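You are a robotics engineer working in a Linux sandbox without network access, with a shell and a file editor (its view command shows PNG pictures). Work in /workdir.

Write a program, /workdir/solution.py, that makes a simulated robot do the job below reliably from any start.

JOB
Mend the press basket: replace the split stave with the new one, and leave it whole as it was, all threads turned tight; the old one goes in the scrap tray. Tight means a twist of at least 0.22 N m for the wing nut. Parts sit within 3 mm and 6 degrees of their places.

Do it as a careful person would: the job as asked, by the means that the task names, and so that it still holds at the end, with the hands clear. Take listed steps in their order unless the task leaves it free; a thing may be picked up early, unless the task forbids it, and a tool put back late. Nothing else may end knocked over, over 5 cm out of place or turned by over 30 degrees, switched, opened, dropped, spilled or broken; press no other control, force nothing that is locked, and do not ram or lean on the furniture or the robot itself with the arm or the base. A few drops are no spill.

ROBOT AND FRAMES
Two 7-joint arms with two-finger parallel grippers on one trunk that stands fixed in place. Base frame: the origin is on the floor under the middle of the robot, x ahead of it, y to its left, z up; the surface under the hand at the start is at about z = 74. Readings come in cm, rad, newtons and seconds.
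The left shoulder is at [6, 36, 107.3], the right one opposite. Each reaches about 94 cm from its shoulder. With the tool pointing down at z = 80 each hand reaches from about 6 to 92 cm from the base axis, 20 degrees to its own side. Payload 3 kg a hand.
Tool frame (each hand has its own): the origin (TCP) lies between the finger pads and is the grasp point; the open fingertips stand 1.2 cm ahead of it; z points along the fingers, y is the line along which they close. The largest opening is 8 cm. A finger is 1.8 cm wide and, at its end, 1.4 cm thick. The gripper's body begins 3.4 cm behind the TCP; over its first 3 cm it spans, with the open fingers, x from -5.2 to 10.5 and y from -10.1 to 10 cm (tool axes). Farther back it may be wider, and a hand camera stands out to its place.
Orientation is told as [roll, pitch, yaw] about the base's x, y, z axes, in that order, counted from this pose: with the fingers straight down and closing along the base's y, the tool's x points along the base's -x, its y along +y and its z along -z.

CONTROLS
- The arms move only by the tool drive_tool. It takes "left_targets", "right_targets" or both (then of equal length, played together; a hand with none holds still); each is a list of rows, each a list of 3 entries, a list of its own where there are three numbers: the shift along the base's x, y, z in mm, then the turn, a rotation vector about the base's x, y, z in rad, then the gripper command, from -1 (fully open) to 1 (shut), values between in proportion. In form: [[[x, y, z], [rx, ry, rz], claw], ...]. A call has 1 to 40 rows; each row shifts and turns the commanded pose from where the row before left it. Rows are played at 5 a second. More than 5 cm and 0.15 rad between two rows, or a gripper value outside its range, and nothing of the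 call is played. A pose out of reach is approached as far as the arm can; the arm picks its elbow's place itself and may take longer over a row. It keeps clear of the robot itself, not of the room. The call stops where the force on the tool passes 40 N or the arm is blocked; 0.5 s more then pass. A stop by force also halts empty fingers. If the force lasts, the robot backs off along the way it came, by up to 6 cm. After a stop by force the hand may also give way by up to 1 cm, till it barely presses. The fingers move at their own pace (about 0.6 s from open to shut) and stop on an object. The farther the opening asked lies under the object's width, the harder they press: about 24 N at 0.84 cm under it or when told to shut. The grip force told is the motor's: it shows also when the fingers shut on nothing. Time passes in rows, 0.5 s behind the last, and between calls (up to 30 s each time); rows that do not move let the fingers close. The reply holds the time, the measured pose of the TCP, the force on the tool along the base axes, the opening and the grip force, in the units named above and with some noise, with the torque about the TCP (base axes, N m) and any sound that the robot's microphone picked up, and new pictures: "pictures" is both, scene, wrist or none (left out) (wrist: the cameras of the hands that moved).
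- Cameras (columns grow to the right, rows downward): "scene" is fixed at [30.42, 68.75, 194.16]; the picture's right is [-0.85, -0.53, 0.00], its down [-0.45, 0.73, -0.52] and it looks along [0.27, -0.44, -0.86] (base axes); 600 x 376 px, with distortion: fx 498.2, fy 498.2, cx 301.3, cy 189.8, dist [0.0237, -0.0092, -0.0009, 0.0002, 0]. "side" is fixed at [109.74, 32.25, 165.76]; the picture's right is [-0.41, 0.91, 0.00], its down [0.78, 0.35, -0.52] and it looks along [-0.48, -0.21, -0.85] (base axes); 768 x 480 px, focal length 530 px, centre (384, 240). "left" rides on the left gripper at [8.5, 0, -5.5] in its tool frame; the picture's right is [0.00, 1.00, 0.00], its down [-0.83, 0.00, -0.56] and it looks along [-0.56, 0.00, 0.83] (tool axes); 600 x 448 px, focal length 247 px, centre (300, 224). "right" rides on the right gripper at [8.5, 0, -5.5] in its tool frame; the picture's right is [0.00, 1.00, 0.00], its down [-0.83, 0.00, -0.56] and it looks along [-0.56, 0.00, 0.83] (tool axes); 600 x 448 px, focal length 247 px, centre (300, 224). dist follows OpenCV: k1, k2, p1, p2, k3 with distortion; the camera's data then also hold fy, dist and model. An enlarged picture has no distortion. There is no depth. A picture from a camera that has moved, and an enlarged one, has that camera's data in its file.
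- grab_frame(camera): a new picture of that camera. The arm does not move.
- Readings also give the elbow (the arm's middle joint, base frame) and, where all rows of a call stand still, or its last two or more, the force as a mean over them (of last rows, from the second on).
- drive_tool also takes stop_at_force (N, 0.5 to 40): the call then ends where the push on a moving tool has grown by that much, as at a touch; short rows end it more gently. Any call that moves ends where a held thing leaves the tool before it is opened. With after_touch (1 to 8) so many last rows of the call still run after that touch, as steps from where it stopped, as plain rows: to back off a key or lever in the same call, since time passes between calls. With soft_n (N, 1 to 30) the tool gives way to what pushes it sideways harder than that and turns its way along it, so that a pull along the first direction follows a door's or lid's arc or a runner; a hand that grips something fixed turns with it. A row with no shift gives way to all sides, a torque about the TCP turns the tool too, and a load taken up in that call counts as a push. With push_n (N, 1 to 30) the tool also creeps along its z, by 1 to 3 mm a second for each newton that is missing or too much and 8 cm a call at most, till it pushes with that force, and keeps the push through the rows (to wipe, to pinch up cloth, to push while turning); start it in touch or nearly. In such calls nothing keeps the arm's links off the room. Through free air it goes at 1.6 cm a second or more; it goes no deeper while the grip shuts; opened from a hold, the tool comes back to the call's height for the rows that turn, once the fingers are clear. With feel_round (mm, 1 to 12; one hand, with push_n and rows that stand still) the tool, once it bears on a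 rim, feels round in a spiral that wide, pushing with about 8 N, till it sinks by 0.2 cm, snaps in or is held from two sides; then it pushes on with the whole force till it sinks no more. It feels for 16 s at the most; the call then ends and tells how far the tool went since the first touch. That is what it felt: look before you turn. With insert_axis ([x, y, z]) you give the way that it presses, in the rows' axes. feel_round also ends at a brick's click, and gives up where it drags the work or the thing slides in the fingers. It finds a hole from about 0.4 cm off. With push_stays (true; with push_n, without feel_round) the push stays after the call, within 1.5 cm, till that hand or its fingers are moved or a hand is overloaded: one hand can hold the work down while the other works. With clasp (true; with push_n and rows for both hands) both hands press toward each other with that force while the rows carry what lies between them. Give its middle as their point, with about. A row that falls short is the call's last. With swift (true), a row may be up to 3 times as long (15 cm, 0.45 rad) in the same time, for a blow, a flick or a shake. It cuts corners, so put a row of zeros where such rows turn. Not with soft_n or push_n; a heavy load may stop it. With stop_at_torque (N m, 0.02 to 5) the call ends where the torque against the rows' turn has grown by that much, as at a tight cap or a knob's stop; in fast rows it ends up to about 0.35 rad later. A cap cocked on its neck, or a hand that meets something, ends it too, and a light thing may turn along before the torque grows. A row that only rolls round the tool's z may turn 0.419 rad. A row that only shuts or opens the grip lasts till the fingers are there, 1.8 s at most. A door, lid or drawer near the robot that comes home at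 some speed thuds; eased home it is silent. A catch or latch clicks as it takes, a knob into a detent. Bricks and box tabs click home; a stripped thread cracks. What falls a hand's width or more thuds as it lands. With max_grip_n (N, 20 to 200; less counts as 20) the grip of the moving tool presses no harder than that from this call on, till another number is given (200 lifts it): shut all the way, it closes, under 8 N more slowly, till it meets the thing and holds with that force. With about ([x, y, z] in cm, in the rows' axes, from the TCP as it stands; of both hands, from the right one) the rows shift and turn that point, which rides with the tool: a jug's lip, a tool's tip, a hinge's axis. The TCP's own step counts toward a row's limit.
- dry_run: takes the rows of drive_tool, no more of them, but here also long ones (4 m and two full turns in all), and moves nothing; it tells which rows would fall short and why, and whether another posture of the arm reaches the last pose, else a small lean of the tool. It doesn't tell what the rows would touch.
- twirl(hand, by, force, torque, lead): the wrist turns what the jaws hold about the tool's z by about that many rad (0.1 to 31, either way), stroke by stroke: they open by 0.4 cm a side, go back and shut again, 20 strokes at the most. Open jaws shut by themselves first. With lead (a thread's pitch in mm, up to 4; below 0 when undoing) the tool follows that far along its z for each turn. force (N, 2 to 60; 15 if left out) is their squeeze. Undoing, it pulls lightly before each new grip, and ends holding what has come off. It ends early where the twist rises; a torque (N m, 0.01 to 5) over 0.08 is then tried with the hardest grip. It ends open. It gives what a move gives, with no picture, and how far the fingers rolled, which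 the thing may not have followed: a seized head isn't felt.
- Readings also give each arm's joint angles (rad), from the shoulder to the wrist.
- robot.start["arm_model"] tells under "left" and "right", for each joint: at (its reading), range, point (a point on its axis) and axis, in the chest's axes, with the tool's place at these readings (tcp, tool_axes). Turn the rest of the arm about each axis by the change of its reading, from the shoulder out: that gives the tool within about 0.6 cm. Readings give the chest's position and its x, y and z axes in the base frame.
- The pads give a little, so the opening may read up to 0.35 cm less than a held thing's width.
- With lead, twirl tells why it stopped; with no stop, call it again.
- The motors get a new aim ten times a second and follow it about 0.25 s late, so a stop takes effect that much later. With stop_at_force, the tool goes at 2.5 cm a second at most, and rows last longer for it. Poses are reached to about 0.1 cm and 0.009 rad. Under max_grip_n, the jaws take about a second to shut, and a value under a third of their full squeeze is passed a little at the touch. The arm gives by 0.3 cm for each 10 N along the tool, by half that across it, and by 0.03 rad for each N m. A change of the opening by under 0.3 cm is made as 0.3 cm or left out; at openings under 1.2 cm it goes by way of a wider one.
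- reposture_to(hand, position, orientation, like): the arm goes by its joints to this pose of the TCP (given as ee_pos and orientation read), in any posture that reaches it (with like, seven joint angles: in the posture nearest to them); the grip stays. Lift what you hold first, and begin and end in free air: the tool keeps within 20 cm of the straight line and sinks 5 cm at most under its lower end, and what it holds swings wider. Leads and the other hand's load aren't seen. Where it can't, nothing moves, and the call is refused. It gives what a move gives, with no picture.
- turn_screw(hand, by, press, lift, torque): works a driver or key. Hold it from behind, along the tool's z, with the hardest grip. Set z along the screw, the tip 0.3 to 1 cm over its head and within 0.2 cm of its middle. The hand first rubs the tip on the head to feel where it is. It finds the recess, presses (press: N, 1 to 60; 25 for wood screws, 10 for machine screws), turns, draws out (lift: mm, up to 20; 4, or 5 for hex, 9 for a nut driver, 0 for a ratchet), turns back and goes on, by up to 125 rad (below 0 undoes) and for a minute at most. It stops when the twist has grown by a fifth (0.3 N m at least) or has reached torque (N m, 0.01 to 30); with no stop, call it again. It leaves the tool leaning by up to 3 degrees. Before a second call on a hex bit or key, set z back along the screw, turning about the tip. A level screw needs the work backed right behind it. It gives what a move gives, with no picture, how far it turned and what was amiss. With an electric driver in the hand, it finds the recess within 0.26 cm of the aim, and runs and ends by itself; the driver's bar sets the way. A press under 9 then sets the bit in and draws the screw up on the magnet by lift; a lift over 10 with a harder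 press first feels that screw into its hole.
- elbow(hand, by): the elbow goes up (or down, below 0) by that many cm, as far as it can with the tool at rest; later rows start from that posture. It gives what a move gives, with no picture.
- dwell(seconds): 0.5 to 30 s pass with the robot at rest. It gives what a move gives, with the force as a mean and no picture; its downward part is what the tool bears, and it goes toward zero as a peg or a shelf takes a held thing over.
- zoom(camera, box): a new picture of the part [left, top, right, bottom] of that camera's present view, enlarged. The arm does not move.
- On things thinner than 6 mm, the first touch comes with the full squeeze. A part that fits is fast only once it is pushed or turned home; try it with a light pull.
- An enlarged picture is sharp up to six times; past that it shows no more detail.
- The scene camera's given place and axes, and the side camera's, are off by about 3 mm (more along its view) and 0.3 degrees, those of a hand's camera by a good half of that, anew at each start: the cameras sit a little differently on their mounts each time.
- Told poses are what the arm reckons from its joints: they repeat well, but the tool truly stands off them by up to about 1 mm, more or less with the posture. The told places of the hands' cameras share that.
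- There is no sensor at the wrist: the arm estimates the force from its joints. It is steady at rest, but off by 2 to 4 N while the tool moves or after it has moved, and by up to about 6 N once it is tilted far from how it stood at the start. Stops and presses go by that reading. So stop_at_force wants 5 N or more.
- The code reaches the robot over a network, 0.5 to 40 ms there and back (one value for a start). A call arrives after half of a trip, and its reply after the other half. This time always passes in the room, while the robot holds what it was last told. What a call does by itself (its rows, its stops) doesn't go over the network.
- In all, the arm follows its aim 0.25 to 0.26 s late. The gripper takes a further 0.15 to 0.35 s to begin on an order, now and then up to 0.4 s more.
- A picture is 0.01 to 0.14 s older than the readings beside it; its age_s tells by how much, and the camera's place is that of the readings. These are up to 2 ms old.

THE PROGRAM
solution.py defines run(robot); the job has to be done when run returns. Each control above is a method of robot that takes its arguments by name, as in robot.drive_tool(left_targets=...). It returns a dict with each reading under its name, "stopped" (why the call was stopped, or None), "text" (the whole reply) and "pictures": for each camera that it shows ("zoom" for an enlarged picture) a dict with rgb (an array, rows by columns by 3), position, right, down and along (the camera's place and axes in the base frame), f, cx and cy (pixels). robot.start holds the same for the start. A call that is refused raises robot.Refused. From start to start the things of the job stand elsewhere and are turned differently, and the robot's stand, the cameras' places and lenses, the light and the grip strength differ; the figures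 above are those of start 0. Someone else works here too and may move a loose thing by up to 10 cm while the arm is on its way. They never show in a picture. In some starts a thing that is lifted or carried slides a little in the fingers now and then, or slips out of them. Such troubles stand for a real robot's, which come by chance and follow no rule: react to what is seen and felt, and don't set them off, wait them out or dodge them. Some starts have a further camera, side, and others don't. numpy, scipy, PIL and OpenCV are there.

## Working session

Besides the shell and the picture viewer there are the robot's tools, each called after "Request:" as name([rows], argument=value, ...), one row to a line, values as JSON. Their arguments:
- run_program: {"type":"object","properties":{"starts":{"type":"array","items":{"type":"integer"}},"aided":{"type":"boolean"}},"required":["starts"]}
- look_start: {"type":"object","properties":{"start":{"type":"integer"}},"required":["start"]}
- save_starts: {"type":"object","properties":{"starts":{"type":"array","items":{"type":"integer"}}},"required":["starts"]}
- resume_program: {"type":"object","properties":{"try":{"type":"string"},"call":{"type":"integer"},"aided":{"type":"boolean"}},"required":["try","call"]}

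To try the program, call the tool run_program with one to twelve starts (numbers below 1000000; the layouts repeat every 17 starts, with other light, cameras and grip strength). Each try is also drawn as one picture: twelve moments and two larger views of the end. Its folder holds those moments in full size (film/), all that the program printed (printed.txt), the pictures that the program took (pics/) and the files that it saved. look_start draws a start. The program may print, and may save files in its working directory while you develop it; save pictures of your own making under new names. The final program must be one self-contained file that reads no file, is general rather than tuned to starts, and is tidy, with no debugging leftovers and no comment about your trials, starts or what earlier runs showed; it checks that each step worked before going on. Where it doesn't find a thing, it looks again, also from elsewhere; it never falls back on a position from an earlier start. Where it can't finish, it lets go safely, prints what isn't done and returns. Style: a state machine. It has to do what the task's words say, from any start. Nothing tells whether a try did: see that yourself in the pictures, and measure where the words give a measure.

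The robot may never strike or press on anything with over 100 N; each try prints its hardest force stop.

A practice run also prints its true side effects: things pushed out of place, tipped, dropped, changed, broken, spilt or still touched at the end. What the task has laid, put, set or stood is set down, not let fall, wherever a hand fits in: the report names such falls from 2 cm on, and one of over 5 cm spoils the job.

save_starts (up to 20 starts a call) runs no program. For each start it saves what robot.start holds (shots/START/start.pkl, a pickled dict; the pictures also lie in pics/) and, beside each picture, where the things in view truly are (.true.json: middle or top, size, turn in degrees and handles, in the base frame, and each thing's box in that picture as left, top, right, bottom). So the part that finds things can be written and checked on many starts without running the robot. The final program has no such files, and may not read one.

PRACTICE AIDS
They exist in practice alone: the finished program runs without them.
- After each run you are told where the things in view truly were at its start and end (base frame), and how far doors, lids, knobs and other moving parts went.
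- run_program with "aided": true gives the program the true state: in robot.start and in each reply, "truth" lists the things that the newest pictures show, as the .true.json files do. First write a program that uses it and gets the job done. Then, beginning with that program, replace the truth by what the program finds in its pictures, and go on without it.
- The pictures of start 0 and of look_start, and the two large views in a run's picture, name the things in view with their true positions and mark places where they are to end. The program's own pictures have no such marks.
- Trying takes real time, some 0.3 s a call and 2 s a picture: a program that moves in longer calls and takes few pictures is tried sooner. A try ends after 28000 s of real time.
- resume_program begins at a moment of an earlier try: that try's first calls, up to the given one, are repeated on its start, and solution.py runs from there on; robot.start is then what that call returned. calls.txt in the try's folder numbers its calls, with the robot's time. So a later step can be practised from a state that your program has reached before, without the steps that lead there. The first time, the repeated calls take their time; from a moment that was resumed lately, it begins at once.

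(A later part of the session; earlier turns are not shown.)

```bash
        """Goes up to the height, across by way of the given poses, and down to the pose."""
        if self.spare_reach(pose) < 0:
            raise Trouble(f"a pose is out of the {self.side} arm's reach")
        if length((pose.p - self.goal.p)[:2]) > 2.5 or max(slant(pose), slant(self.goal)) > 0.2:
            for stop in (self.goal, *by, pose):
                self.move(Pose(at_height(stop.p, max(stop.p[2], height)), stop.R))
        self.move(pose).rest().play()
        self.goal = self.pose

'''+s[j:]
s=s.replace('''        count = max(1, math.ceil(max(length(pose.p - start.p) / pace, math.hypot(swing, length(lean)) / 0.135)))
        for share in np.arange(1, count + 1) / count:
            R = turn(share * swing * Z) @ turn(share * lean) @ start.R
''','''        count = math.ceil(max(length(pose.p - start.p) / pace, math.hypot(swing, length(lean)) / 0.135) - 1e-4)
        for share in np.linspace(0, 1, count + 1)[1:]:
            R = turn(share * swing * Z) @ turn(share * lean) @ start.R
''')
i=s.index('    def pinch(')
s=s[:i]+'''    def pinch(self, pose, width, what):
        """Comes down on the pose with open jaws, and shuts them on something this wide."""
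        up = rising(pose)
        self.jaws(opening_for(width)).move(pose.shifted(up * ((self.goal.p - pose.p) @ up))).play()
        if self.move(pose, pace=0.5).play(stop_at_force=9):
            raise Trouble(f"the fingers met something on the way to the {what}")
        self.jaws(0).rest().play()
        if abs(self.width - width) > 0.45:
            raise Trouble(f"the fingers did not shut properly on the {what}")

    def carry(self, part, grip):
        self.load, self.hold, self.grip = part, self.pose.inverse() * part.pose, grip._replace(width=self.width)

    def part_with(self, astray=False):
        """Notes that the load is out of the fingers, and where it was last."""
        part, self.load = self.load, None
        part.pose, part.astray = self.pose * self.hold, astray
        return part

    def check_hold(self):
        """Measures how the load sits in the fingers; tells whether it could."""
        part, tool = self.load, self.pose
        view = self.look((tool * self.hold)(part.middle), part.span)
        view.blockers = view.blockers[:1]

        def refit(slide, reach):
            return fit_about(tool, [view], part.shape, tool.nudged(slide) * self.hold, PLAY_IN_HAND, reach)

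        fit = refit(np.zeros(6), 0.5)
        if fit.support < 0.7:
            slides = [(x, 0, z, 0, swing, 0) for x in (0, -0.5, 0.5) for z in (0, 0.6) for swing in (0, -0.2, 0.2)]
            fit = max([fit] + [refit(slide, 0.6) for slide in slides], key=merit)
        if merit(fit) < 0.35:
            return False
        self.hold = tool.inverse() * fit.pose
        return True

    def tool_for(self, pose):
        """The tool's pose that puts the load at this pose."""
        return pose * self.hold.inverse()

    def place_for(self, pose):
        """This pose for the load or, if that is awkward, the same turned by half a turn."""
        return max((pose, pose * HALF_TURN), key=lambda place: min(self.ease(self.tool_for(place)), 2))

    def lower(self, pose, force=6, beyond=0.7):
        """Lowers the load to the pose until it bears; gives how much higher than that it stopped."""
        goal = self.tool_for(pose)
        self.move(Pose(at_height(goal.p, self.goal.p[2]), goal.R)).play()
        touched = self.goal.p[2] > goal.p[2] + 1.2 and self.move(goal.shifted(0.8 * Z), 0.5).play(stop_at_force=force + 2)
        touched = touched or self.move(goal.shifted(-beyond * Z), 0.2).play(stop_at_force=force)
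        return self.pose.p[2] - goal.p[2] if touched else -beyond

    def insert(self, pose):
        """Lowers the load into a snug place, trying round it if it lands on the rim; tells whether it went in."""
        for x, y in PECKS:
            if abs(self.lower(pose.shifted(self.goal.R @ (x, y, 0)))) < 0.35:
                return True
            self.step(0.5 * Z).play()
        return False

    def release(self, rise=4.5):
        """Opens the jaws a little and draws them up."""
        if self.load:
            self.part_with()
        self.jaws(min(8.0, self.width + 1.6)).rest().step(rise * rising(self.goal), pace=1.5).play()


'''
s=s.replace('''class Trouble(Exception)''','''PLAY_IN_HAND = (0.3, 0.15, 0.3, 0.05, 0.15, 0.05)  # along and about the tool's axes
PECKS = [(0, 0), (0.14, 0), (-0.14, 0), (0, 0.14), (0, -0.14), (0.28, 0), (-0.28, 0)]


class Trouble(Exception)''')
open('src/50_arm.py','w').write(s)
EOF
cat > src/60_bench.py <<'EOF'
# --------------------------------------------------------------------------------------
# The bench: what is known to be where, and how to find it
# --------------------------------------------------------------------------------------
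TOLD_LEVEL = 74.0
CLEAR = 16.5  # the TCP's height over the table at which the fingers pass over everything
ROUND_BASKET = 12.5  # the radius at which small things are carried round the basket, not over it
ON_TABLE = (1.0, 1.0, 0.08, 0.0, 0.0, 0.3)
Room = namedtuple("Room", "grid to_edge to_clutter in_clutter")


class Part:
    def __init__(self, name, shape, grips=(), rests=(), falls=(), body=None):
        self.name, self.shape, self.body = name, shape, body
        self.grips, self.falls = grips, falls
        self.rests = [(cost, shape.resting(rotation)) for cost, rotation in rests]
        self.pose = None
        self.astray = False  # it is not known to stand upright at its pose
        self.misses = 0      # failed attempts in a row to pick it up
        low, high = shape.edges.point.min(0), shape.edges.point.max(0)
        self.middle = (low + high) / 2
        self.radius = float(np.linalg.norm(shape.edges.point[:, :2], axis=1).max())
        self.span = length(high - low) + 2.5
        self.tall = high[2] > 5

    @property
    def centre(self):
        return self.pose(self.middle)

    def solid(self):
        return (self.body or self.shape).placed(self.pose)


class Bench:
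    def __init__(self, robot):
        link = Link(robot)
        self.arms = [Arm(link, "left"), Arm(link, "right")]
        self.arm = None
        self.level = TOLD_LEVEL
        self.basket = Part("basket", PAN)
        self.tray = Part("scrap tray", TRAY, body=TRAY_WALLS)
        self.holder = Part("new stave", STAVE + HOLDER, body=HOLDER)
        self.hoop = Part("hoop", HOOP, HOOP_GRIPS, HOOP_RESTS, HOOP_FALLS)
        self.nuts = [Part("wing nut", NUT, NUT_GRIPS, NUT_RESTS, NUT_FALLS) for _ in RODS_AT]
        self.staves = [Part("stave", STAVE) for _ in SLOTS]
        self.old = Part("split stave", OLD_STAVE, STAVE_GRIPS, OLD_RESTS, STAVE_FALLS)
        self.new = Part("new stave", STAVE, STAVE_GRIPS, NEW_RESTS, STAVE_FALLS)
        self.mounted = {}  # the parts on the basket, with their poses in its frame
        self.first_survey = None
        self.room = None
        self.mount(self.hoop, HOOP_ON_BASKET)
        for rod, nut in enumerate(self.nuts):
            self.mount(nut, on_rod(rod, NUT_SEAT))
        for stave, slot in zip(self.staves, SLOTS):
            self.mount(stave, slot)

    def mount(self, part, pose):
        self.mounted[part] = pose
        self.basket.shape = self.basket_without()

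    def unmount(self, part):
        del self.mounted[part]
        self.basket.shape = self.basket_without()

    def basket_without(self, *left_out):
        return sum((part.shape.placed(pose) for part, pose in self.mounted.items() if part not in left_out), PAN)

    def things(self, but=None):
        """The parts that are on the table by themselves."""
        parts = (self.basket, self.tray, self.holder, self.hoop, *self.nuts, self.old, self.new)
        return [part for part in parts if part.pose and part not in self.mounted and part is not but]

    # Hands
    def take_hand(self, *points):
        """Puts the hand to work that reaches these points best."""
        def ease(arm):
            spare = min(arm.spare_reach(Pose(point, TOOL_DOWN)) for point in points)
            return min(spare, 4) + 0.5 * (arm is self.arm)
        return self.put_to_work(max(self.arms, key=ease))

    def put_to_work(self, arm):
        if arm is not self.arm:
            for other in self.arms:
                if other is not arm:
                    self.withdraw(other)
            self.arm = arm
        if not arm.calibrated:
            self.calibrate()
        return arm

    def withdraw(self, arm):
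        aside = (36, math.copysign(45, arm.shoulder[1]), self.level + 38)
        arm.travel(Pose(aside, pointing(0)), self.level + CLEAR + 8)

    def way_round(self, start, end):
        """Poses on a way that leaves and enters the basket radially, and passes it on the robot's side."""
        centre = at_height(self.basket.pose.p, 0)
        ends = [at_height(pose.p, 0) - centre for pose in (start, end)]
        first, last = (bearing(offset) % (2 * PI) for offset in ends)
        if abs(first - last) < 0.15:
            return []
        way = [offset * max(1, ROUND_BASKET / length(offset)) for offset in ends]
        if np.linalg.norm(np.linspace(*way, 30), axis=1).min() < ROUND_BASKET - 1:
            way[1:1] = [ROUND_BASKET * flat(a) for a in np.linspace(first, last, 2 + int(abs(first - last) / 0.6))]
        return [Pose(centre + point, end.R if i else start.R) for i, point in enumerate(way)]

    def go(self, pose):
        arm = self.arm
        height = self.level + CLEAR + 6 * math.sin(max(slant(pose), slant(arm.goal)))
        if arm.load and not arm.grip.usual:
            height += arm.load.span - 5
        arm.travel(pose, height, self.way_round(arm.goal, pose) if arm.load not in (None, self.hoop) else ())

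    # Things that stand
    def survey_views(self, ahead):
        """One view of the whole table from each hand."""
        views = {}
        for arm in sorted(self.arms, key=lambda arm: arm is not self.arm):
            vantage = Pose((ahead, math.copysign(24, arm.shoulder[1]), TOLD_LEVEL + 42), pointing(0, 0.1))
            arm.jaws(8).travel(vantage, self.level + CLEAR + 8)
            view = views[arm] = arm.look()
            tones, shown = view.spread(tone_of(view.image), level_grid((68, 10), 45, 1.0, self.level)[33:58])
            view.table_tone = arm.table_tone = np.median(tones[shown], 0)
        self.arm = None
        return [views[arm] for arm in self.arms]

    def pick_out(self, part, views, centre, radius, slack=ON_TABLE):
        """Looks for a standing part round centre in the views; tells whether it is there."""
        fit = fit_standing(views, part.shape, centre, radius, slack)
        if fit.support < 0.5:
            return False
        turned_round = part.pose and abs(wrap(fit.pose.yaw - part.pose.yaw)) > PI / 2
        part.pose = fit.pose * HALF_TURN if turned_round else fit.pose
        return True

    def search_standing(self, part):
        """Looks for the basket or the tray, which is not where it was, from above and from both sides."""
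        arm, last = self.arm, part.pose.p
        views = []
        for aside in (0, 14, -14):
            heading = arm.heading(last)
            above = last + aside * flat(heading + PI / 2) - 8 * flat(heading)
            self.go(arm.drawn_in(Pose(at_height(above, self.level + 34), pointing(heading))))
            views.append(arm.look())
            if self.pick_out(part, views[-2:], last, 18 + 8 * len(views)):
                return
        raise Trouble(f"the {part.name} is not to be seen")

    def sight(self, part, vantage):
        """Measures the basket or the tray from vantage(its pose), following it if it has moved; gives the view."""
        for _ in range(4):
            self.go(vantage(part.pose))
            view = self.arm.look(part.centre, part.span)
            fit = fit_shape([view], part.shape, part.pose, ON_TABLE, 0.8)
            if fit.support < 0.45:
                self.search_standing(part)
                continue
            change = part.pose.inverse() * fit.pose
            part.pose = fit_shape([view], part.shape, fit.pose, ON_TABLE, 0.3).pose
            if length(change.p) < 1.0 and abs(change.yaw) < 0.2:
                return view
        raise Trouble(f"the {part.name} could not be measured")

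    def overview(self, place):
        return self.arm.drawn_in(Pose(at_height(place.p, self.level + 21), pointing(self.arm.heading(place.p))))

    def turned_views(self, point, span):
        """Two more views of the point, with the hand turned to either side."""
        arm, views = self.arm, []
        for angle in np.array([-1.3, 2.3]) * (1 if arm.roll_middle < 0 else -1):
            arm.roll(angle).rest(2).play()
            views.append(arm.look(point, span))
        return views

    def calibrate(self):
        """Finds how the camera sits on the working hand, and the table's level, from three views of the basket."""
        arm, basket = self.arm, self.basket
        views = [self.sight(basket, self.overview)] + self.turned_views(basket.centre, basket.span)
        fit = fit_shape(views, basket.shape, basket.pose, (1.0, 1.0, 0.2, 0, 0, 0.1), 0.6,
                        mount_slack=(0.2, 0.2, 0.2, 0.004, 0.004, 0.004))
        if fit.support < 0.5:
            raise Trouble("the views of the basket do not agree")
        for part in self.things(but=basket):
            part.pose = part.pose.shifted((fit.pose.p[2] - self.level) * Z)
        basket.pose, self.level, arm.mount, arm.calibrated = fit.pose, fit.pose.p[2], fit.mount, True

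    def measure_on_basket(self, part, view, tries, slack, reach=0.5):
        """Fits a mounted part by itself, starting from poses in the basket's frame."""
        basket = self.basket.pose
        others = [self.basket_without(part).placed(basket)]
        fit = best_fit([view], part.shape, [basket * pose for pose in tries], slack, reach, others)
        part.pose = fit.pose
        return fit._replace(pose=basket.inverse() * fit.pose)

    def measure_stave(self, stave, view):
        """How well the view shows a stave in its pocket, and how far its top leans from its place."""
        slot = self.mounted[stave]
        tries = [slot.nudged((0, 0, 0, lean, 0, 0)) for lean in (0, -0.11, 0.11)]
        fit = self.measure_on_basket(stave, view, tries, (0.03, 0.03, 0.03, 0.05, 0.02, 0.02))
        return fit.support, length(fit.pose(STAVE_LENGTH * Z) - slot(STAVE_LENGTH * Z))

    # Things that have fallen or have been moved
    def leads(self, part, views, centre, radius):
        """Poses round centre in which the views may show a loose part; the likeliest come first."""
        alike = [other.shape.placed(self.basket.pose * pose) for other, pose in self.mounted.items() if other.shape is part.shape]
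        alike += [other.solid() for other in self.things(but=part) if other.shape is part.shape]
        for view in views:
            view.blockers += alike
        found = likely_poses(views, part.shape, part.falls, at_height(centre, self.level), radius)
        if length((centre - self.basket.pose.p)[:2]) < radius + PAN_RADIUS:
            found += likely_poses(views, part.shape, part.falls[:2], self.basket.pose(NUT_SEAT * Z), PAN_RADIUS)
        return [pose for score, pose in sorted(found, key=lambda lead: -lead[0])]

    def inspect(self, part, centre, radius, tries):
        """Looks at a spot from three sides; tells whether the loose part is there."""
        arm = self.take_hand(at_height(centre, self.level + 21))
        self.go(self.overview(Pose(centre)))
        span = part.span + 2 * radius
        views = [arm.look(centre, span)] + self.turned_views(centre, span)
        tries = tries + self.leads(part, views, centre, radius)[:8]
        fit = fit_any_way(views, part.shape, tries, [other.solid() for other in self.things(but=part)])
        sunk = self.level - fit.pose(part.shape.edges.point)[:, 2].min()
        if merit(fit) < 0.5 or sunk > 0.5:
            return False
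        part.pose = fit.pose.shifted(sunk * Z) if sunk > -0.3 else fit.pose
        return True

    def search_loose(self, part):
        """Finds a loose part, however it lies, by what has changed on the table since the start."""
        last = part.pose
        ahead, earlier = self.first_survey
        views = self.survey_views(ahead)
        for view, before in zip(views, earlier):
            view.compare_with(before)
        leads = self.leads(part, views, last.p, 45 if part.misses else 28)
        spots = []
        while leads and len(spots) < 3:
            centre = leads[0](part.middle)
            near = [pose for pose in leads if length((pose(part.middle) - centre)[:2]) < 5]
            leads = [pose for pose in leads if pose not in near]
            spots.append((centre, 5, near[:6]))
        straight_down = [last.shifted(-fall * Z) for fall in np.arange(0, last.p[2] - self.level + 1, 1.5)]
        spots.insert(1, (at_height(last(part.middle), self.level + 5), 12, straight_down))
        if not any(self.inspect(part, *spot) for spot in spots):
            raise Trouble(f"the {part.name} is not to be seen")
        if part.tall:  # A stave's foot is its lower end or, when it lies, the end it toppled over.
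            foot, top = (end[2] * 3 + length((end - last.p)[:2]) for end in part.pose([0 * Z, STAVE_LENGTH * Z]))
            part.pose = part.pose * END_OVER_END if top < foot else part.pose

    # Room on the table
    def map_table(self, views):
        """Notes how far each spot of the table is from its edge and from the things that are no part of the job."""
        grid = level_grid((62, 0), 85, 1.0, self.level)
        bare = cv2.blur(colour_from_above(views, "table", grid, np.max), (3, 3)) > 0.55
        labels, _ = ndimage.label(ndimage.binary_opening(bare, iterations=2))
        bare = labels == 1 + np.bincount(labels.ravel(), minlength=2)[1:].argmax()
        if not bare.any():
            raise Trouble("the table is not to be seen")
        top = cv2.fillConvexPoly(np.zeros(bare.shape, np.uint8), cv2.convexHull(cv2.findNonZero(np.uint8(bare))), 1) > 0
        for part in self.things():
            bare |= np.linalg.norm((grid - part.pose.p)[..., :2], axis=2) < part.radius + 3
        clutter = ndimage.binary_opening(top & ~bare, np.ones((3, 3)))
        self.room = Room(grid, *map(ndimage.distance_transform_edt, (top, ~clutter, clutter)))

    def free_spot(self, part):
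        """A spot near the basket with room for the part and for the hand that sets it down."""
        grid, to_edge, to_clutter, _ = self.room

        def distance(point):
            return np.linalg.norm((grid - point)[..., :2], axis=2)

        radius = part.span / 2 - 1.2
        from_shoulder = distance(self.arm.shoulder)
        margins = [to_edge - radius - 8, to_clutter - radius - 12, from_shoulder - 32, 72 - from_shoulder]
        margins += [distance(other.centre) - other.radius - radius - (12 if other.tall else 6) for other in self.things(but=part)]
        margin = np.minimum(np.min(margins, 0), 0)
        score = 20 * margin - distance(self.basket.pose.p) - 0.3 * distance(self.arm.pose.p)
        best = np.unravel_index(np.argmax(score), margin.shape)
        if margin[best] < -5:
            raise Trouble(f"there is no room on the table for the {part.name}")
        return at_height(grid[best], self.level)

    def clearance(self, arm, tool, opening, solids):
        """How far the hand at this pose stays from the table, the clutter and the solids."""
        hand = hand_shape(round(opening, 1)).placed(tool)
        points, wrist = hand.edges.point, arm.shoulder + arm.wrist(tool)
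        cells = np.clip(np.rint(points - self.room.grid[0, 0])[:, :2].astype(int), 0, len(self.room.grid) - 1)
        gaps = [(points[:, 2] - self.level - 2 * self.room.in_clutter[tuple(cells.T)]).min(), wrist[2] - self.level - 8]
        for solid in solids:
            if min(gaps) > 0 and np.linalg.norm(solid.edges.point - tool.p, axis=1).min() < 28:
                gaps += [solid.distance(points).min(), hand.distance(solid.edges.point).min(), solid.distance(wrist) - 7]
        return min(gaps)


EOF
cat > src/65_handling.py <<'EOF'
# --------------------------------------------------------------------------------------
# Picking up and setting down, with the grip chosen to suit how a part lies
# --------------------------------------------------------------------------------------
def floor_gap(tool):
    return tool(hand_shape(5.0).edges.point)[:, 2].min()


class Handler(Bench):
    def reachable(self, arm, tool, opening, solids):
        """Whether the hand can come down to this pose and leave it again."""
        return all(self.clearance(arm, tool.shifted(up * rising(tool)), opening, solids) > 0.08 for up in (0, 2.5, 5, 9))

    def choose_grip(self, part, places):
        """The best (arm, grip) for the part as it lies, and if it can be, for bringing it to one of the places."""
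        options = []
        noise = np.random.default_rng(part.misses)
        for rank, grip in enumerate(part.grips):
            for lift in (0,) if grip.usual else (0, 0.35, 0.7, 1.05):
                tool = (part.pose * grip.tool).shifted(lift * Z)
                if slant(tool) > 0.9 or floor_gap(tool) < self.level + 0.08:
                    continue
                in_part = part.pose.inverse() * tool
                cost = slant(tool) ** 2 + lift / 2 + 0.02 * min(rank, 12) + noise.random() * min(part.misses, 2)
                if not grip.usual:
                    ends = [(rest_cost, rest * in_part) for rest_cost, rest in part.rests]
                    cost += 3 + min([rest_cost + slant(end) ** 2 for rest_cost, end in ends
                                     if slant(end) < 1.1 and floor_gap(end) > 0.08], default=20)
                for arm in self.arms:
                    ease = min(arm.ease(tool), arm.ease(tool.shifted(CLEAR * Z)))
                    onward = max((arm.ease(place * in_part) for place in places), default=4)
                    if ease > 0:
                        effort = 0.2 * (4 - min(ease, max(onward, 0), 4)) + 2 * (onward < 0) + 0.3 * (arm is not self.arm)
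                        options.append((cost + effort + 0.05 * abs(arm.wrist_turn(tool)), arm, grip._replace(tool=in_part)))
        solids = [thing.solid() for thing in self.things()]
        for _, arm, grip in sorted(options, key=lambda option: option[0]):
            if self.reachable(arm, part.pose * grip.tool, opening_for(grip.width), solids):
                return arm, grip
        raise Trouble(f"no hand can get at the {part.name}")

    def approach(self, part, places):
        """Brings the hand that suits best over the part; gives the grip."""
        arm, grip = self.choose_grip(part, places)
        self.put_to_work(arm)
        tool = part.pose * grip.tool
        self.go(tool.shifted((3 + part.span / 5) * rising(tool)))
        return grip

    def still_there(self, part):
        """Measures a part that should stand upright under the hand; tells whether it does."""
        view = self.arm.look(part.centre, part.span)
        blockers = [other.solid() for other in self.things(but=part)]
        fit = fit_shape([view], part.shape, part.pose, (1.0, 1.0, 0.08, 0.02, 0.02, 0.3), 0.8, blockers)
        if merit(fit) < 0.55 or fit.pose.tilt > 0.12:
            return False
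        part.pose = fit_shape([view], part.shape, fit.pose, (0.5, 0.5, 0.05, 0.01, 0.01, 0.2), 0.3, blockers).pose
        return True

    def take(self, part, grip):
        """Grips the part where it is and eases it up."""
        arm, tool, seat = self.arm, part.pose * grip.tool, self.mounted.get(part)
        arm.pinch(tool, grip.width, part.name)
        arm.carry(part, grip)
        if seat:
            self.unmount(part)
        if arm.step(2.6 * rising(tool), pace=0.4).play(stop_at_force=12):
            arm.move(tool, 0.4).play(stop_at_force=8)
            arm.part_with(astray=not seat)
            if seat:
                self.mount(part, seat)
            raise Trouble(f"the {part.name} sticks")

    def pick_up(self, part, places=()):
        """Picks up a loose part, wherever it has got to."""
        try:
            if not part.astray:
                grip = self.approach(part, places)
                part.astray = not self.still_there(part)
            if part.astray:
                self.search_loose(part)
                grip = self.approach(part, places)
            self.take(part, grip)
        except Trouble:
            part.misses += 1
            raise
        part.misses = 0
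        self.arm.step(2 * Z, pace=2).rest().play()
        self.arm.check_hold()

    def choose_place(self, frame, rests, yaws):
        """The best pose in which the hand can set its load down at the frame's origin, or None."""
        arm, options = self.arm, []
        for cost, rest in rests:
            for yaw in yaws:
                place = frame * upright((0, 0, 0), yaw) * rest
                tool = arm.tool_for(place)
                ease = min(arm.ease(tool), arm.ease(tool.shifted(CLEAR * Z)))
                if ease > 0 and floor_gap(tool) > frame.p[2] + 0.05:
                    top_away = place.R[:, 2] @ flat(arm.heading(place.p))
                    swing = abs(arm.wrist_turn(tool) - arm.wrist_turn(arm.goal))
                    options.append((cost + slant(tool) ** 2 + 0.1 * (swing - min(ease, 8)) + 0.4 * top_away, place))
        solids = [thing.solid() for thing in self.things(but=arm.load)]
        return next((place for _, place in sorted(options, key=lambda option: option[0])
                     if self.reachable(arm, arm.tool_for(place), arm.width + 1.6, solids)), None)

    def set_down(self, place):
        arm, part = self.arm, self.arm.load
        self.go(arm.tool_for(place).shifted(4 * Z))
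        arm.check_hold()
        if abs(arm.lower(place)) > 0.6:
            raise Trouble(f"the {part.name} did not come down where it should")
        arm.release()
        if part.tall and place.R[2, 2] < -0.5:
            part.pose = part.pose * END_OVER_END
        part.astray = part.pose.tilt > 0.6
        if not part.astray:
            part.pose = upright(at_height(part.pose.p, self.level), part.pose.yaw)

    def park(self):
        """Sets the load down on a free spot of the table, upright if the grip allows."""
        part = self.arm.load
        place = self.choose_place(Pose(self.free_spot(part)), part.rests, np.arange(24) * STEP)
        if not place:
            raise Trouble(f"there is no way to set the {part.name} down")
        self.set_down(place)

    def holds(self, part):
        return self.arm is not None and self.arm.load is part

    def put_aside(self, part):
        """Leaves the part on a free spot of the table."""
        if not self.holds(part):
            self.pick_up(part)
        self.park()

    def fetch(self, part, place):
        """Gets the part into a hand that holds it the usual way and can bring it to the place."""
        places = [place, place * HALF_TURN]
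        for _ in range(5):
            if not self.holds(part):
                self.pick_up(part, places)
            arm = self.arm
            if arm.grip.usual and arm.ease(arm.tool_for(arm.place_for(place))) > -0.4:
                return arm
            self.park()
        raise Trouble(f"the {part.name} could not be taken the right way")


EOF
cat > src/70_scrap.py <<'EOF'
# --------------------------------------------------------------------------------------
# Laying a stave down: its foot is stood on the tray, and it then tips over between the pads
# --------------------------------------------------------------------------------------
TIPPING = [(0.7, 0.7), (0.85, 0.7), (1.0, 0.6), (1.15, 0.5), (1.3, 0.4), (1.45, 0.3)]  # stave's lean, tool's pitch
FINGER_TIPS = rectangle(0.9, 3.2, 0.0)


def tipping_path(hold, middle, yaw):
    """Tool poses that leave the held stave lying with its middle at this point, its top toward yaw."""
    if hold.R[0, 0] > 0:
        hold = hold * HALF_TURN
    lean_in_hand = math.atan2(-hold.R[0, 2], -hold.R[2, 2])
    first = max(TIPPING[0][0], lean_in_hand)
    stages = [(first, first - lean_in_hand)] + [(a, b) for a, b in TIPPING if a > first and a - b > lean_in_hand]
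    pivot = middle - (STAVE_LENGTH / 2 - 0.3) * flat(yaw)
    path = []
    for lean, pitch in stages:
        corners = (Pose(R=pointing(yaw, lean - lean_in_hand)) * hold)(STAVE_CORNERS)
        foot = corners[STAVE_CORNERS[:, 2] < 1]
        low = foot[foot[:, 2] < foot[:, 2].min() + 0.3].mean(0)
        path.append(Pose(pivot - at_height(low, corners[:, 2].min()), pointing(yaw, pitch)))
    return path


def plan_laying(bench, arm, hold):
    """The way of laying the stave in the tray that leaves the most margin: (margin, path, its end pose)."""
    tray, level = bench.tray.pose, bench.level
    to_tray = tray.inverse()
    posts = [(bench.basket.pose.p, PAN_RADIUS, ROD_TOP), (bench.new.centre, 3.0, 11.0)]
    hand = hand_shape(3.0).edges.point[::3]
    plans = []
    for yaw in tray.yaw + np.arange(24) * STEP:
        for offset in ((x, y, TRAY_FLOOR) for x in (0, -1.5, 1.5) for y in (0, -1.5, 1.5)):
            middle = tray(offset)
            path = tipping_path(hold, middle, yaw)
            lying = upright(middle, yaw) * OLD_STAVE.resting(PI / 2 * Y)
            footprint = np.vstack([lying(STAVE_CORNERS), path[-1](FINGER_TIPS)])
            inside = (TRAY_HALF - 0.7 - abs(to_tray(footprint))[:, :2]).min()
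            body = np.vstack([pose(hand) for pose in (path[0], path[-1])])
            clear = min(np.maximum(np.linalg.norm((body - at)[:, :2], axis=1) - radius, body[:, 2] - level - height).min()
                        for at, radius, height in posts)
            ease = min(arm.ease(pose) for pose in (path[0], path[-1], path[0].shifted(12 * Z)))
            margins = [2 * inside, clear - 1.5, ease]
            plans.append((min(margins) + 0.05 * np.minimum(margins, 6).sum(), path, lying))
    return max(plans, key=lambda plan: plan[0])


EOF
cat > src/80_job.py <<'EOF'
# --------------------------------------------------------------------------------------
# The job
# --------------------------------------------------------------------------------------
TIGHT_AIM = 0.6  # N m: well over the 0.22 asked, as the arm's estimate of the twist is coarse
VISITS = 8  # how often one state may be entered for one rod


class Job(Handler):
    """Each state does one step, checks it, and returns the state that follows."""

    def __init__(self, robot):
        super().__init__(robot)
        self.rod = 0
        self.slot = None
        self.scrapped = False
        self.tight = set(self.nuts)
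        self.interrupted = None
        self.setbacks = Counter()

    @property
    def nut(self):
        return self.nuts[self.rod]

    def survey(self):
        for ahead in (52, 64, 40):
            views = self.survey_views(ahead)
            middle = np.array([62, 0, self.level])
            if not self.pick_out(self.basket, views, middle, 55, (1.0, 1.0, 1.0, 0, 0, 0.3)):
                continue
            self.level = middle[2] = self.basket.pose.p[2]
            if self.pick_out(self.tray, views, middle, 55) and self.pick_out(self.holder, views, middle + HOLDER_SEAT * Z, 55):
                self.new.pose = self.holder.pose
                self.first_survey = ahead, views
                self.map_table(views)
                return self.unscrew
        raise Trouble("the basket, the new stave and the scrap tray were not all found")

    # Taking the basket apart
    def sight_nut(self, grip, wrist_turn):
        """Measures the nut on its rod from just above; gives the tool's pose for this grip."""
        arm, nut = self.arm, self.nut

        def vantage(basket):
            place = basket * self.mounted[nut]
            return arm.facing(place(5.6 * Z), place.yaw + grip, wrist_turn)

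        for _ in range(3):
            self.sight(self.basket, vantage)
            place = self.mounted[nut]
            view = arm.look((self.basket.pose * place)(nut.middle), nut.span)
            fit = self.measure_on_basket(nut, view, turned_copies(place, 8), (0.2, 0.2, 0.3, 0, 0, 0.3), 0.6)
            if fit.support < 0.45 or length((fit.pose.p - place.p)[:2]) > 0.5:
                self.unmount(nut)
                nut.astray = True
                raise Trouble("the wing nut is not on its rod")
            self.mount(nut, on_rod(self.rod, fit.pose.p[2], fit.pose.yaw))
            goal = arm.facing(nut.pose(NUT_GRIP * Z), nut.pose.yaw + grip, arm.wrist_turn(arm.goal))
            if abs(arm.wrist_turn(goal) - wrist_turn) < PI / 2 + 0.1:
                break
        return goal

    def let_nut_go(self, grip):
        """Leaves the nut on its rod, and notes how it is turned there."""
        on_basket = self.basket.pose.inverse() * upright(self.arm.pose.p - NUT_GRIP * Z, self.arm.pose.yaw - grip)
        self.mount(self.nut, on_rod(self.rod, on_basket.p[2], on_basket.yaw))
        self.arm.jaws(opening_for(NUT_SPAN)).rest().step(3.9 * Z, pace=2).play()

    def nut_comes_off(self):
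        """A light pull tells whether the thread still holds the nut."""
        arm = self.arm
        arm.rest().play()
        seat, height = arm.goal, arm.pose.p[2]
        arm.step(0.2 * Z).rest().play()
        if arm.pose.p[2] - height > 0.11 and not arm.step(1.4 * Z, pace=0.25).play(stop_at_force=8):
            return True
        arm.move(seat).play()
        return False

    def unscrew(self):
        nut = self.nut
        if nut not in self.mounted:
            return self.park_nut
        arm = self.take_hand((self.basket.pose * self.mounted[nut]).p)
        if nut in self.tight:
            arm.pinch(self.sight_nut(BY_HUB, -0.9), NUT_HUB, nut.name)
            seized = arm.roll(1.7, 0.2).rest().play(stop_at_torque=1.1)
            self.let_nut_go(BY_HUB)
            if seized:
                raise Trouble("the wing nut does not turn")
            self.tight.remove(nut)
        arm.pinch(self.sight_nut(BY_WINGS, -1.0), NUT_SPAN, nut.name)
        to_go = (NUT_PERCH - self.mounted[nut].p[2]) / THREAD_PITCH * 2
        stroke = PI / 2 - arm.wrist_turn(arm.goal)
        for count in range(22):
            arm.roll(stroke)
            if count > min(to_go - 3, 9) and self.nut_comes_off():
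                nut.pose = upright(arm.pose(NUT_GRIP * Z), arm.pose.yaw - BY_WINGS)
                arm.carry(nut, nut.grips[0])
                self.unmount(nut)
                return self.park_nut
            rise = THREAD_PITCH * stroke / (2 * PI) if count < to_go else 0.0
            arm.rest().jaws(opening_for(NUT_SPAN)).roll(-PI).step(rise * Z).jaws(0).rest().play()
            stroke = PI
            if abs(arm.width - NUT_SPAN) > 0.3:
                raise Trouble("the wing nut did not follow the fingers")
        raise Trouble("the wing nut does not come off")

    def park_nut(self):
        self.put_aside(self.nut)
        if self.new in self.mounted:
            return self.perch_nut
        if self.rod == 0:
            self.rod = 1
            return self.unscrew
        return self.lift_hoop

    def lift_hoop(self):
        hoop = self.hoop
        if hoop in self.mounted:
            hoop.pose = self.basket.pose * HOOP_ON_BASKET
            arm, grip = self.choose_grip(hoop, ())
            self.put_to_work(arm)
            view = self.sight(self.basket, lambda basket: (basket * HOOP_ON_BASKET * grip.tool).shifted(4.5 * Z))
            if self.measure_on_basket(hoop, view, [HOOP_ON_BASKET], (0.2, 0.2, 0.2, 0, 0, 0.03)).support < 0.45:
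                raise Trouble("the hoop is not to be seen on the basket")
            self.take(hoop, grip)
        return self.park_hoop

    def park_hoop(self):
        self.put_aside(self.hoop)
        return self.find_split_stave if self.slot is None else self.straighten_staves

    # The staves
    def find_split_stave(self):
        view = self.sight(self.basket, self.overview)
        tops = np.array([(self.basket.pose * slot)(rectangle(0.7, 0.2, STAVE_LENGTH)) for slot in SLOTS])
        sound = view.spread(view.colour("wood"), tops)[0].mean(1)
        order = np.argsort(sound)
        if sound[order[1]] - sound[order[0]] < 0.3:
            self.stand_staves_up(view)
            raise Trouble("no one stave stands out as the split one")
        self.slot = int(order[0])
        self.unmount(self.staves[self.slot])
        self.staves[self.slot] = self.new
        self.mount(self.old, SLOTS[self.slot])
        return self.pull_stave

    def pull_stave(self):
        old, slot = self.old, SLOTS[self.slot]

        def grip_at(arm, basket):
            return arm.facing((basket * slot)(STAVE_GRIP * Z), (basket * slot).yaw)

        def ease(arm):
            laying = plan_laying(self, arm, Pose(STAVE_GRIP * Z, TOOL_DOWN))[0]
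            return min(arm.ease(grip_at(arm, self.basket.pose)), laying, 4) + 0.5 * (arm is self.arm)

        if old in self.mounted:
            arm = self.put_to_work(max(self.arms, key=ease))
            view = self.sight(self.basket, lambda basket: grip_at(arm, basket).shifted(6.5 * Z))
            if self.measure_stave(old, view)[0] < 0.3:
                old.pose = self.basket.pose * slot
            self.take(old, max(old.grips[:2], key=lambda grip: (old.pose * grip.tool).R[:, 0] @ arm.goal.R[:, 0]))
        return self.scrap_stave

    def over_tray(self, tray):
        return self.overview(tray.shifted(-3 * flat(self.arm.heading(tray.p))))

    def tip_into_tray(self):
        """Lays down a stave that is held upright; tells whether the arm has a way to."""
        arm = self.arm
        margin, path, lying = plan_laying(self, arm, arm.hold)
        if margin < 0:
            return False
        arm.move(Pose(at_height(path[0].p, arm.goal.p[2]), path[0].R)).move(path[0].shifted(3.6 * Z), 3).play()
        arm.move(path[0].shifted(-1.0 * Z), 0.4).play(stop_at_force=6)
        if abs(arm.pose.p[2] - path[0].p[2]) > 0.8:
            raise Trouble("the split stave did not come down on the tray's floor")
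        for pose in path[1:]:
            arm.move(pose, 0.5)
        arm.rest().play()
        arm.release(14)
        self.old.pose = lying
        return True

    def lower_into_tray(self):
        """Sets down a stave that is held lying; tells whether the arm has a way to."""
        rests = [rest for rest in self.old.rests if rest[0] == 0]
        place = self.choose_place(self.tray.pose.shifted(TRAY_FLOOR * Z), rests, np.arange(12) * 2 * STEP)
        if place:
            self.set_down(place)
        return bool(place)

    def scrap_stave(self):
        if not self.holds(self.old):
            floor = self.tray.pose.shifted(TRAY_FLOOR * Z)
            self.pick_up(self.old, [upright(floor.p, k * PI / 2) * rest for _, rest in self.old.rests for k in range(4)])
        self.sight(self.tray, self.over_tray)
        self.arm.check_hold()
        if self.tip_into_tray() if self.arm.grip.usual else self.lower_into_tray():
            return self.check_scrap
        self.park()
        return self.scrap_stave

    def check_scrap(self):
        old, tray = self.old, self.tray
        self.take_hand(tray.pose.p)
        view = self.sight(tray, self.over_tray)
        floor = tray.pose(TRAY_FLOOR * Z)
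        tries = [old.pose] + [pose for _, pose in likely_poses([view], old.shape, ON_ITS_SIDE[:2], floor, 6)]
        fit = max((fit_about(Pose(pose(old.middle)), [view], old.shape, pose, ON_TABLE, 1.0, [tray.solid()])
                   for pose in tries), key=merit)
        corners = (tray.pose.inverse() * fit.pose)(STAVE_CORNERS)
        old.astray = True
        if merit(fit) < 0.4 or np.any(abs(corners[:, :2]) > TRAY_HALF):
            return self.scrap_stave
        old.pose, self.scrapped = fit.pose, True
        return self.set_new_stave

    def set_new_stave(self):
        slot = SLOTS[self.slot]
        arm = self.fetch(self.new, self.basket.pose * slot)

        def over_pocket(basket):
            return arm.tool_for(arm.place_for(basket * slot)).shifted((CLEAR - STAVE_GRIP - STAVE_SEAT) * Z)

        outward = (ROUND_BASKET + 1 - STAVE_CIRCLE) * unit(at_height(slot.p, 0))
        self.sight(self.basket, lambda basket: over_pocket(basket).shifted(basket.R @ outward))
        self.sight(self.basket, over_pocket)
        if not (arm.check_hold() and arm.insert(arm.place_for(self.basket.pose * slot))):
            raise Trouble("the new stave did not go into its pocket")
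        arm.release()
        self.mount(self.new, slot)
        return self.straighten_staves

    def stand_staves_up(self, view):
        """Pinches upright the staves that the view shows leaning; tells whether there were any."""
        leaning = [slot for stave, slot in zip(self.staves, SLOTS) if self.measure_stave(stave, view)[1] > 0.3]
        for slot in leaning:
            top = (self.basket.pose * slot).shifted(STAVE_GRIP * Z)
            arm = self.take_hand(top.p)
            grip = arm.facing(top.p, top.yaw)
            self.go(grip.shifted(4.5 * Z))
            arm.pinch(grip, STAVE_THICKNESS, "leaning stave", opening=4.8)
            arm.release()
        return bool(leaning)

    def straighten_staves(self):
        """A stave left leaning would miss the groove under the hoop."""
        view = self.sight(self.basket, self.overview)
        if self.measure_stave(self.new, view)[0] < 0.35:
            self.unmount(self.new)
            self.new.astray = True
            return self.set_new_stave
        return self.straighten_staves if self.stand_staves_up(view) else self.seat_hoop

    # Putting the basket together
    def seat_hoop(self):
        arm = self.fetch(self.hoop, self.basket.pose * HOOP_ON_BASKET)
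        self.sight(self.basket, lambda basket: arm.tool_for(arm.place_for(basket * HOOP_ON_BASKET)).shifted(4.8 * Z))
        if not (arm.check_hold() and abs(arm.lower(arm.place_for(self.basket.pose * HOOP_ON_BASKET), 8)) < 0.35):
            raise Trouble("the hoop did not go down over the rods and the staves")
        arm.release()
        self.mount(self.hoop, HOOP_ON_BASKET)
        return self.check_hoop

    def check_hoop(self):
        view = self.sight(self.basket, self.overview)
        fit = self.measure_on_basket(self.hoop, view, [HOOP_ON_BASKET], (0.2, 0.2, 0.3, 0.03, 0.03, 0.03))
        if fit.support < 0.45 or fit.pose.p[2] + STAVE_CIRCLE * fit.pose.tilt > HOOP_SEAT + 0.35:
            self.unmount(self.hoop)
            self.hoop.astray = True
            return self.park_hoop
        self.rod = 0
        return self.perch_nut

    def perch_nut(self):
        """Sets the nut on the tip of its rod."""
        perch = on_rod(self.rod, NUT_PERCH)
        arm = self.fetch(self.nut, self.basket.pose * perch)
        self.sight(self.basket, lambda basket: arm.tool_for(arm.place_for(basket * perch)).shifted(2.8 * Z))
        seen = arm.check_hold()
        rod = self.basket.pose * on_rod(self.rod, 0)
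        fit = fit_shape([arm.look(rod(ROD_TOP * Z), 4.0)], ROD_TIP, rod, (0.1, 0.1, 0, 0, 0, 0), 0.25)
        shift = fit.pose.p - rod.p if fit.support > 0.4 else np.zeros(3)
        if not (seen and arm.insert(arm.place_for(self.basket.pose * perch).shifted(shift))):
            raise Trouble("the wing nut did not go onto its rod")
        arm.release(3.9)
        self.mount(self.nut, on_rod(self.rod, NUT_PERCH, self.nut.pose.yaw - self.basket.pose.yaw))
        return self.tighten

    def nip_up(self, idle):
        """Turns on in small steps while the nut resists; gives the twist that it ends with."""
        arm, twists = self.arm, []
        while arm.wrist_turn(arm.goal) > -2.6:
            arm.roll(-0.025 if twists and twists[-1] > TIGHT_AIM else -0.05).rest().play()
            twists.append(arm.twist - idle)
            if len(twists) >= 3 and not 0.1 < np.mean(twists[-3:]) < TIGHT_AIM:
                break
        return np.mean(twists[-3:]) if len(twists) >= 3 else 0.0

    def tighten(self):
        nut = self.nut
        if nut not in self.mounted:
            return self.perch_nut
        arm = self.take_hand((self.basket.pose * self.mounted[nut]).p)
        arm.pinch(self.sight_nut(BY_HUB, 1.0), NUT_HUB, nut.name, opening_for(NUT_SPAN))
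        to_go = self.mounted[nut].p[2] - NUT_SEAT
        grip = arm.goal
        stroke = arm.wrist_turn(grip) + PI / 2
        idle = [arm.twist]
        arm.step(-0.12 * Z).play()
        for _ in range(22):
            left = stroke
            while left > 0.05:
                before = arm.goal.yaw
                if not arm.roll(-left, 0.4 if to_go > 0.2 else 0.2).rest().play(stop_at_torque=0.45):
                    break
                if self.nip_up(np.median(idle)) >= TIGHT_AIM:
                    self.let_nut_go(BY_HUB)
                    self.tight.add(nut)
                    return self.check_nut
                left -= (before - arm.goal.yaw + 0.1) % (2 * PI) - 0.1
            sunk = min(THREAD_PITCH * stroke / (2 * PI), max(to_go, 0))
            to_go -= sunk
            grip = Pose(grip.p - sunk * Z, turn((PI - stroke) * Z) @ grip.R)
            arm.jaws(opening_for(NUT_SPAN)).roll((grip.yaw - arm.goal.yaw) % (2 * PI)).move(grip)
            arm.jaws(0).rest().step(-0.12 * Z).play()
            idle.append(arm.twist)
            stroke = PI
            if abs(arm.width - NUT_HUB) > 0.7:
                raise Trouble("the wing nut did not follow the fingers")
        raise Trouble("the wing nut does not get tight")

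    def check_nut(self):
        if self.nut not in self.mounted:
            return self.perch_nut
        self.sight_nut(BY_HUB, self.arm.wrist_turn(self.arm.goal))
        if self.mounted[self.nut].p[2] > NUT_SEAT + 0.35:
            return self.unscrew
        if self.rod == 0:
            self.rod = 1
            return self.perch_nut
        return None

    # The machine
    def recover(self):
        """Frees the hand after a step that failed; a load that keeps failing is set down to be taken anew."""
        arm, state = self.arm, self.interrupted
        if arm and arm.load:
            arm.step(min(4, max(0, self.level + CLEAR - arm.goal.p[2])) * Z, pace=1).play()
            if self.setbacks[state, self.rod] % 2 == 0:
                self.park()
                return self.straighten_staves if state == self.seat_hoop else state
        elif arm:
            arm.release()
        return state

    def give_up(self):
        checks = [(self.scrapped, "the split stave is not in the scrap tray"),
                  (self.new in self.mounted, "the new stave is not in the basket"),
                  (self.hoop in self.mounted, "the hoop is not on the basket"),
                  (all(nut in self.tight and nut in self.mounted for nut in self.nuts), "not both wing nuts are tight")]
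        print("Not done: " + ("; ".join(text for done, text in checks if not done) or "the last check"))
        if self.arm and self.arm.load:
            self.attempt(self.park)
        if self.arm and self.arm.load:
            self.attempt(self.lower_anywhere)

    def lower_anywhere(self):
        self.arm.step((self.level - self.arm.goal.p[2]) * Z, pace=0.5).play(stop_at_force=6)
        self.arm.release()

    def attempt(self, step, *arguments):
        """Runs a step; if it fails, says why and returns the state that recovers."""
        try:
            return step(*arguments)
        except Trouble as trouble:
            print(f"{step.__name__}: {trouble}")
            for arm in self.arms:
                arm.rows, arm.goal = [], arm.pose
            if step != self.recover:
                self.interrupted = step
            self.setbacks[self.interrupted, self.rod] += 1
            return self.recover

    def work(self):
        state, visits = self.survey, Counter()
        while state:
            visits[state, self.rod] += 1
            if visits[state, self.rod] > (4 * VISITS if state == self.recover else VISITS):
                self.give_up()
                break
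            state = self.attempt(state)
        for arm in sorted(self.arms, key=lambda arm: arm is not self.arm):
            self.attempt(self.withdraw, arm)


def run(robot):
    Job(robot).work()
EOF
python - <<'EOF'
def sub(f,a,b,n=1):
    s=open(f).read(); assert a in s,(f,a); open(f,'w').write(s.replace(a,b,n))
sub('/workdir/src/50_arm.py','def pinch(self, pose, width, what):','def pinch(self, pose, width, what, opening=None):')
sub('/workdir/src/50_arm.py','self.jaws(opening_for(width)).move(','self.jaws(opening or opening_for(width)).move(')
sub('/workdir/src/80_job.py','''self.sight_nut(BY_HUB, -0.9), NUT_HUB, nut.name)''','''self.sight_nut(BY_HUB, -0.9), NUT_HUB, nut.name, opening_for(NUT_SPAN))''')
sub('/workdir/src/80_job.py','''            self.stand_staves_up(view)
            raise Trouble("no one''','''            raise Trouble("no one''')
EOF
dev/build.sh final; wc solution.py
```

```text
 1776  9721 85422 solution.py
```

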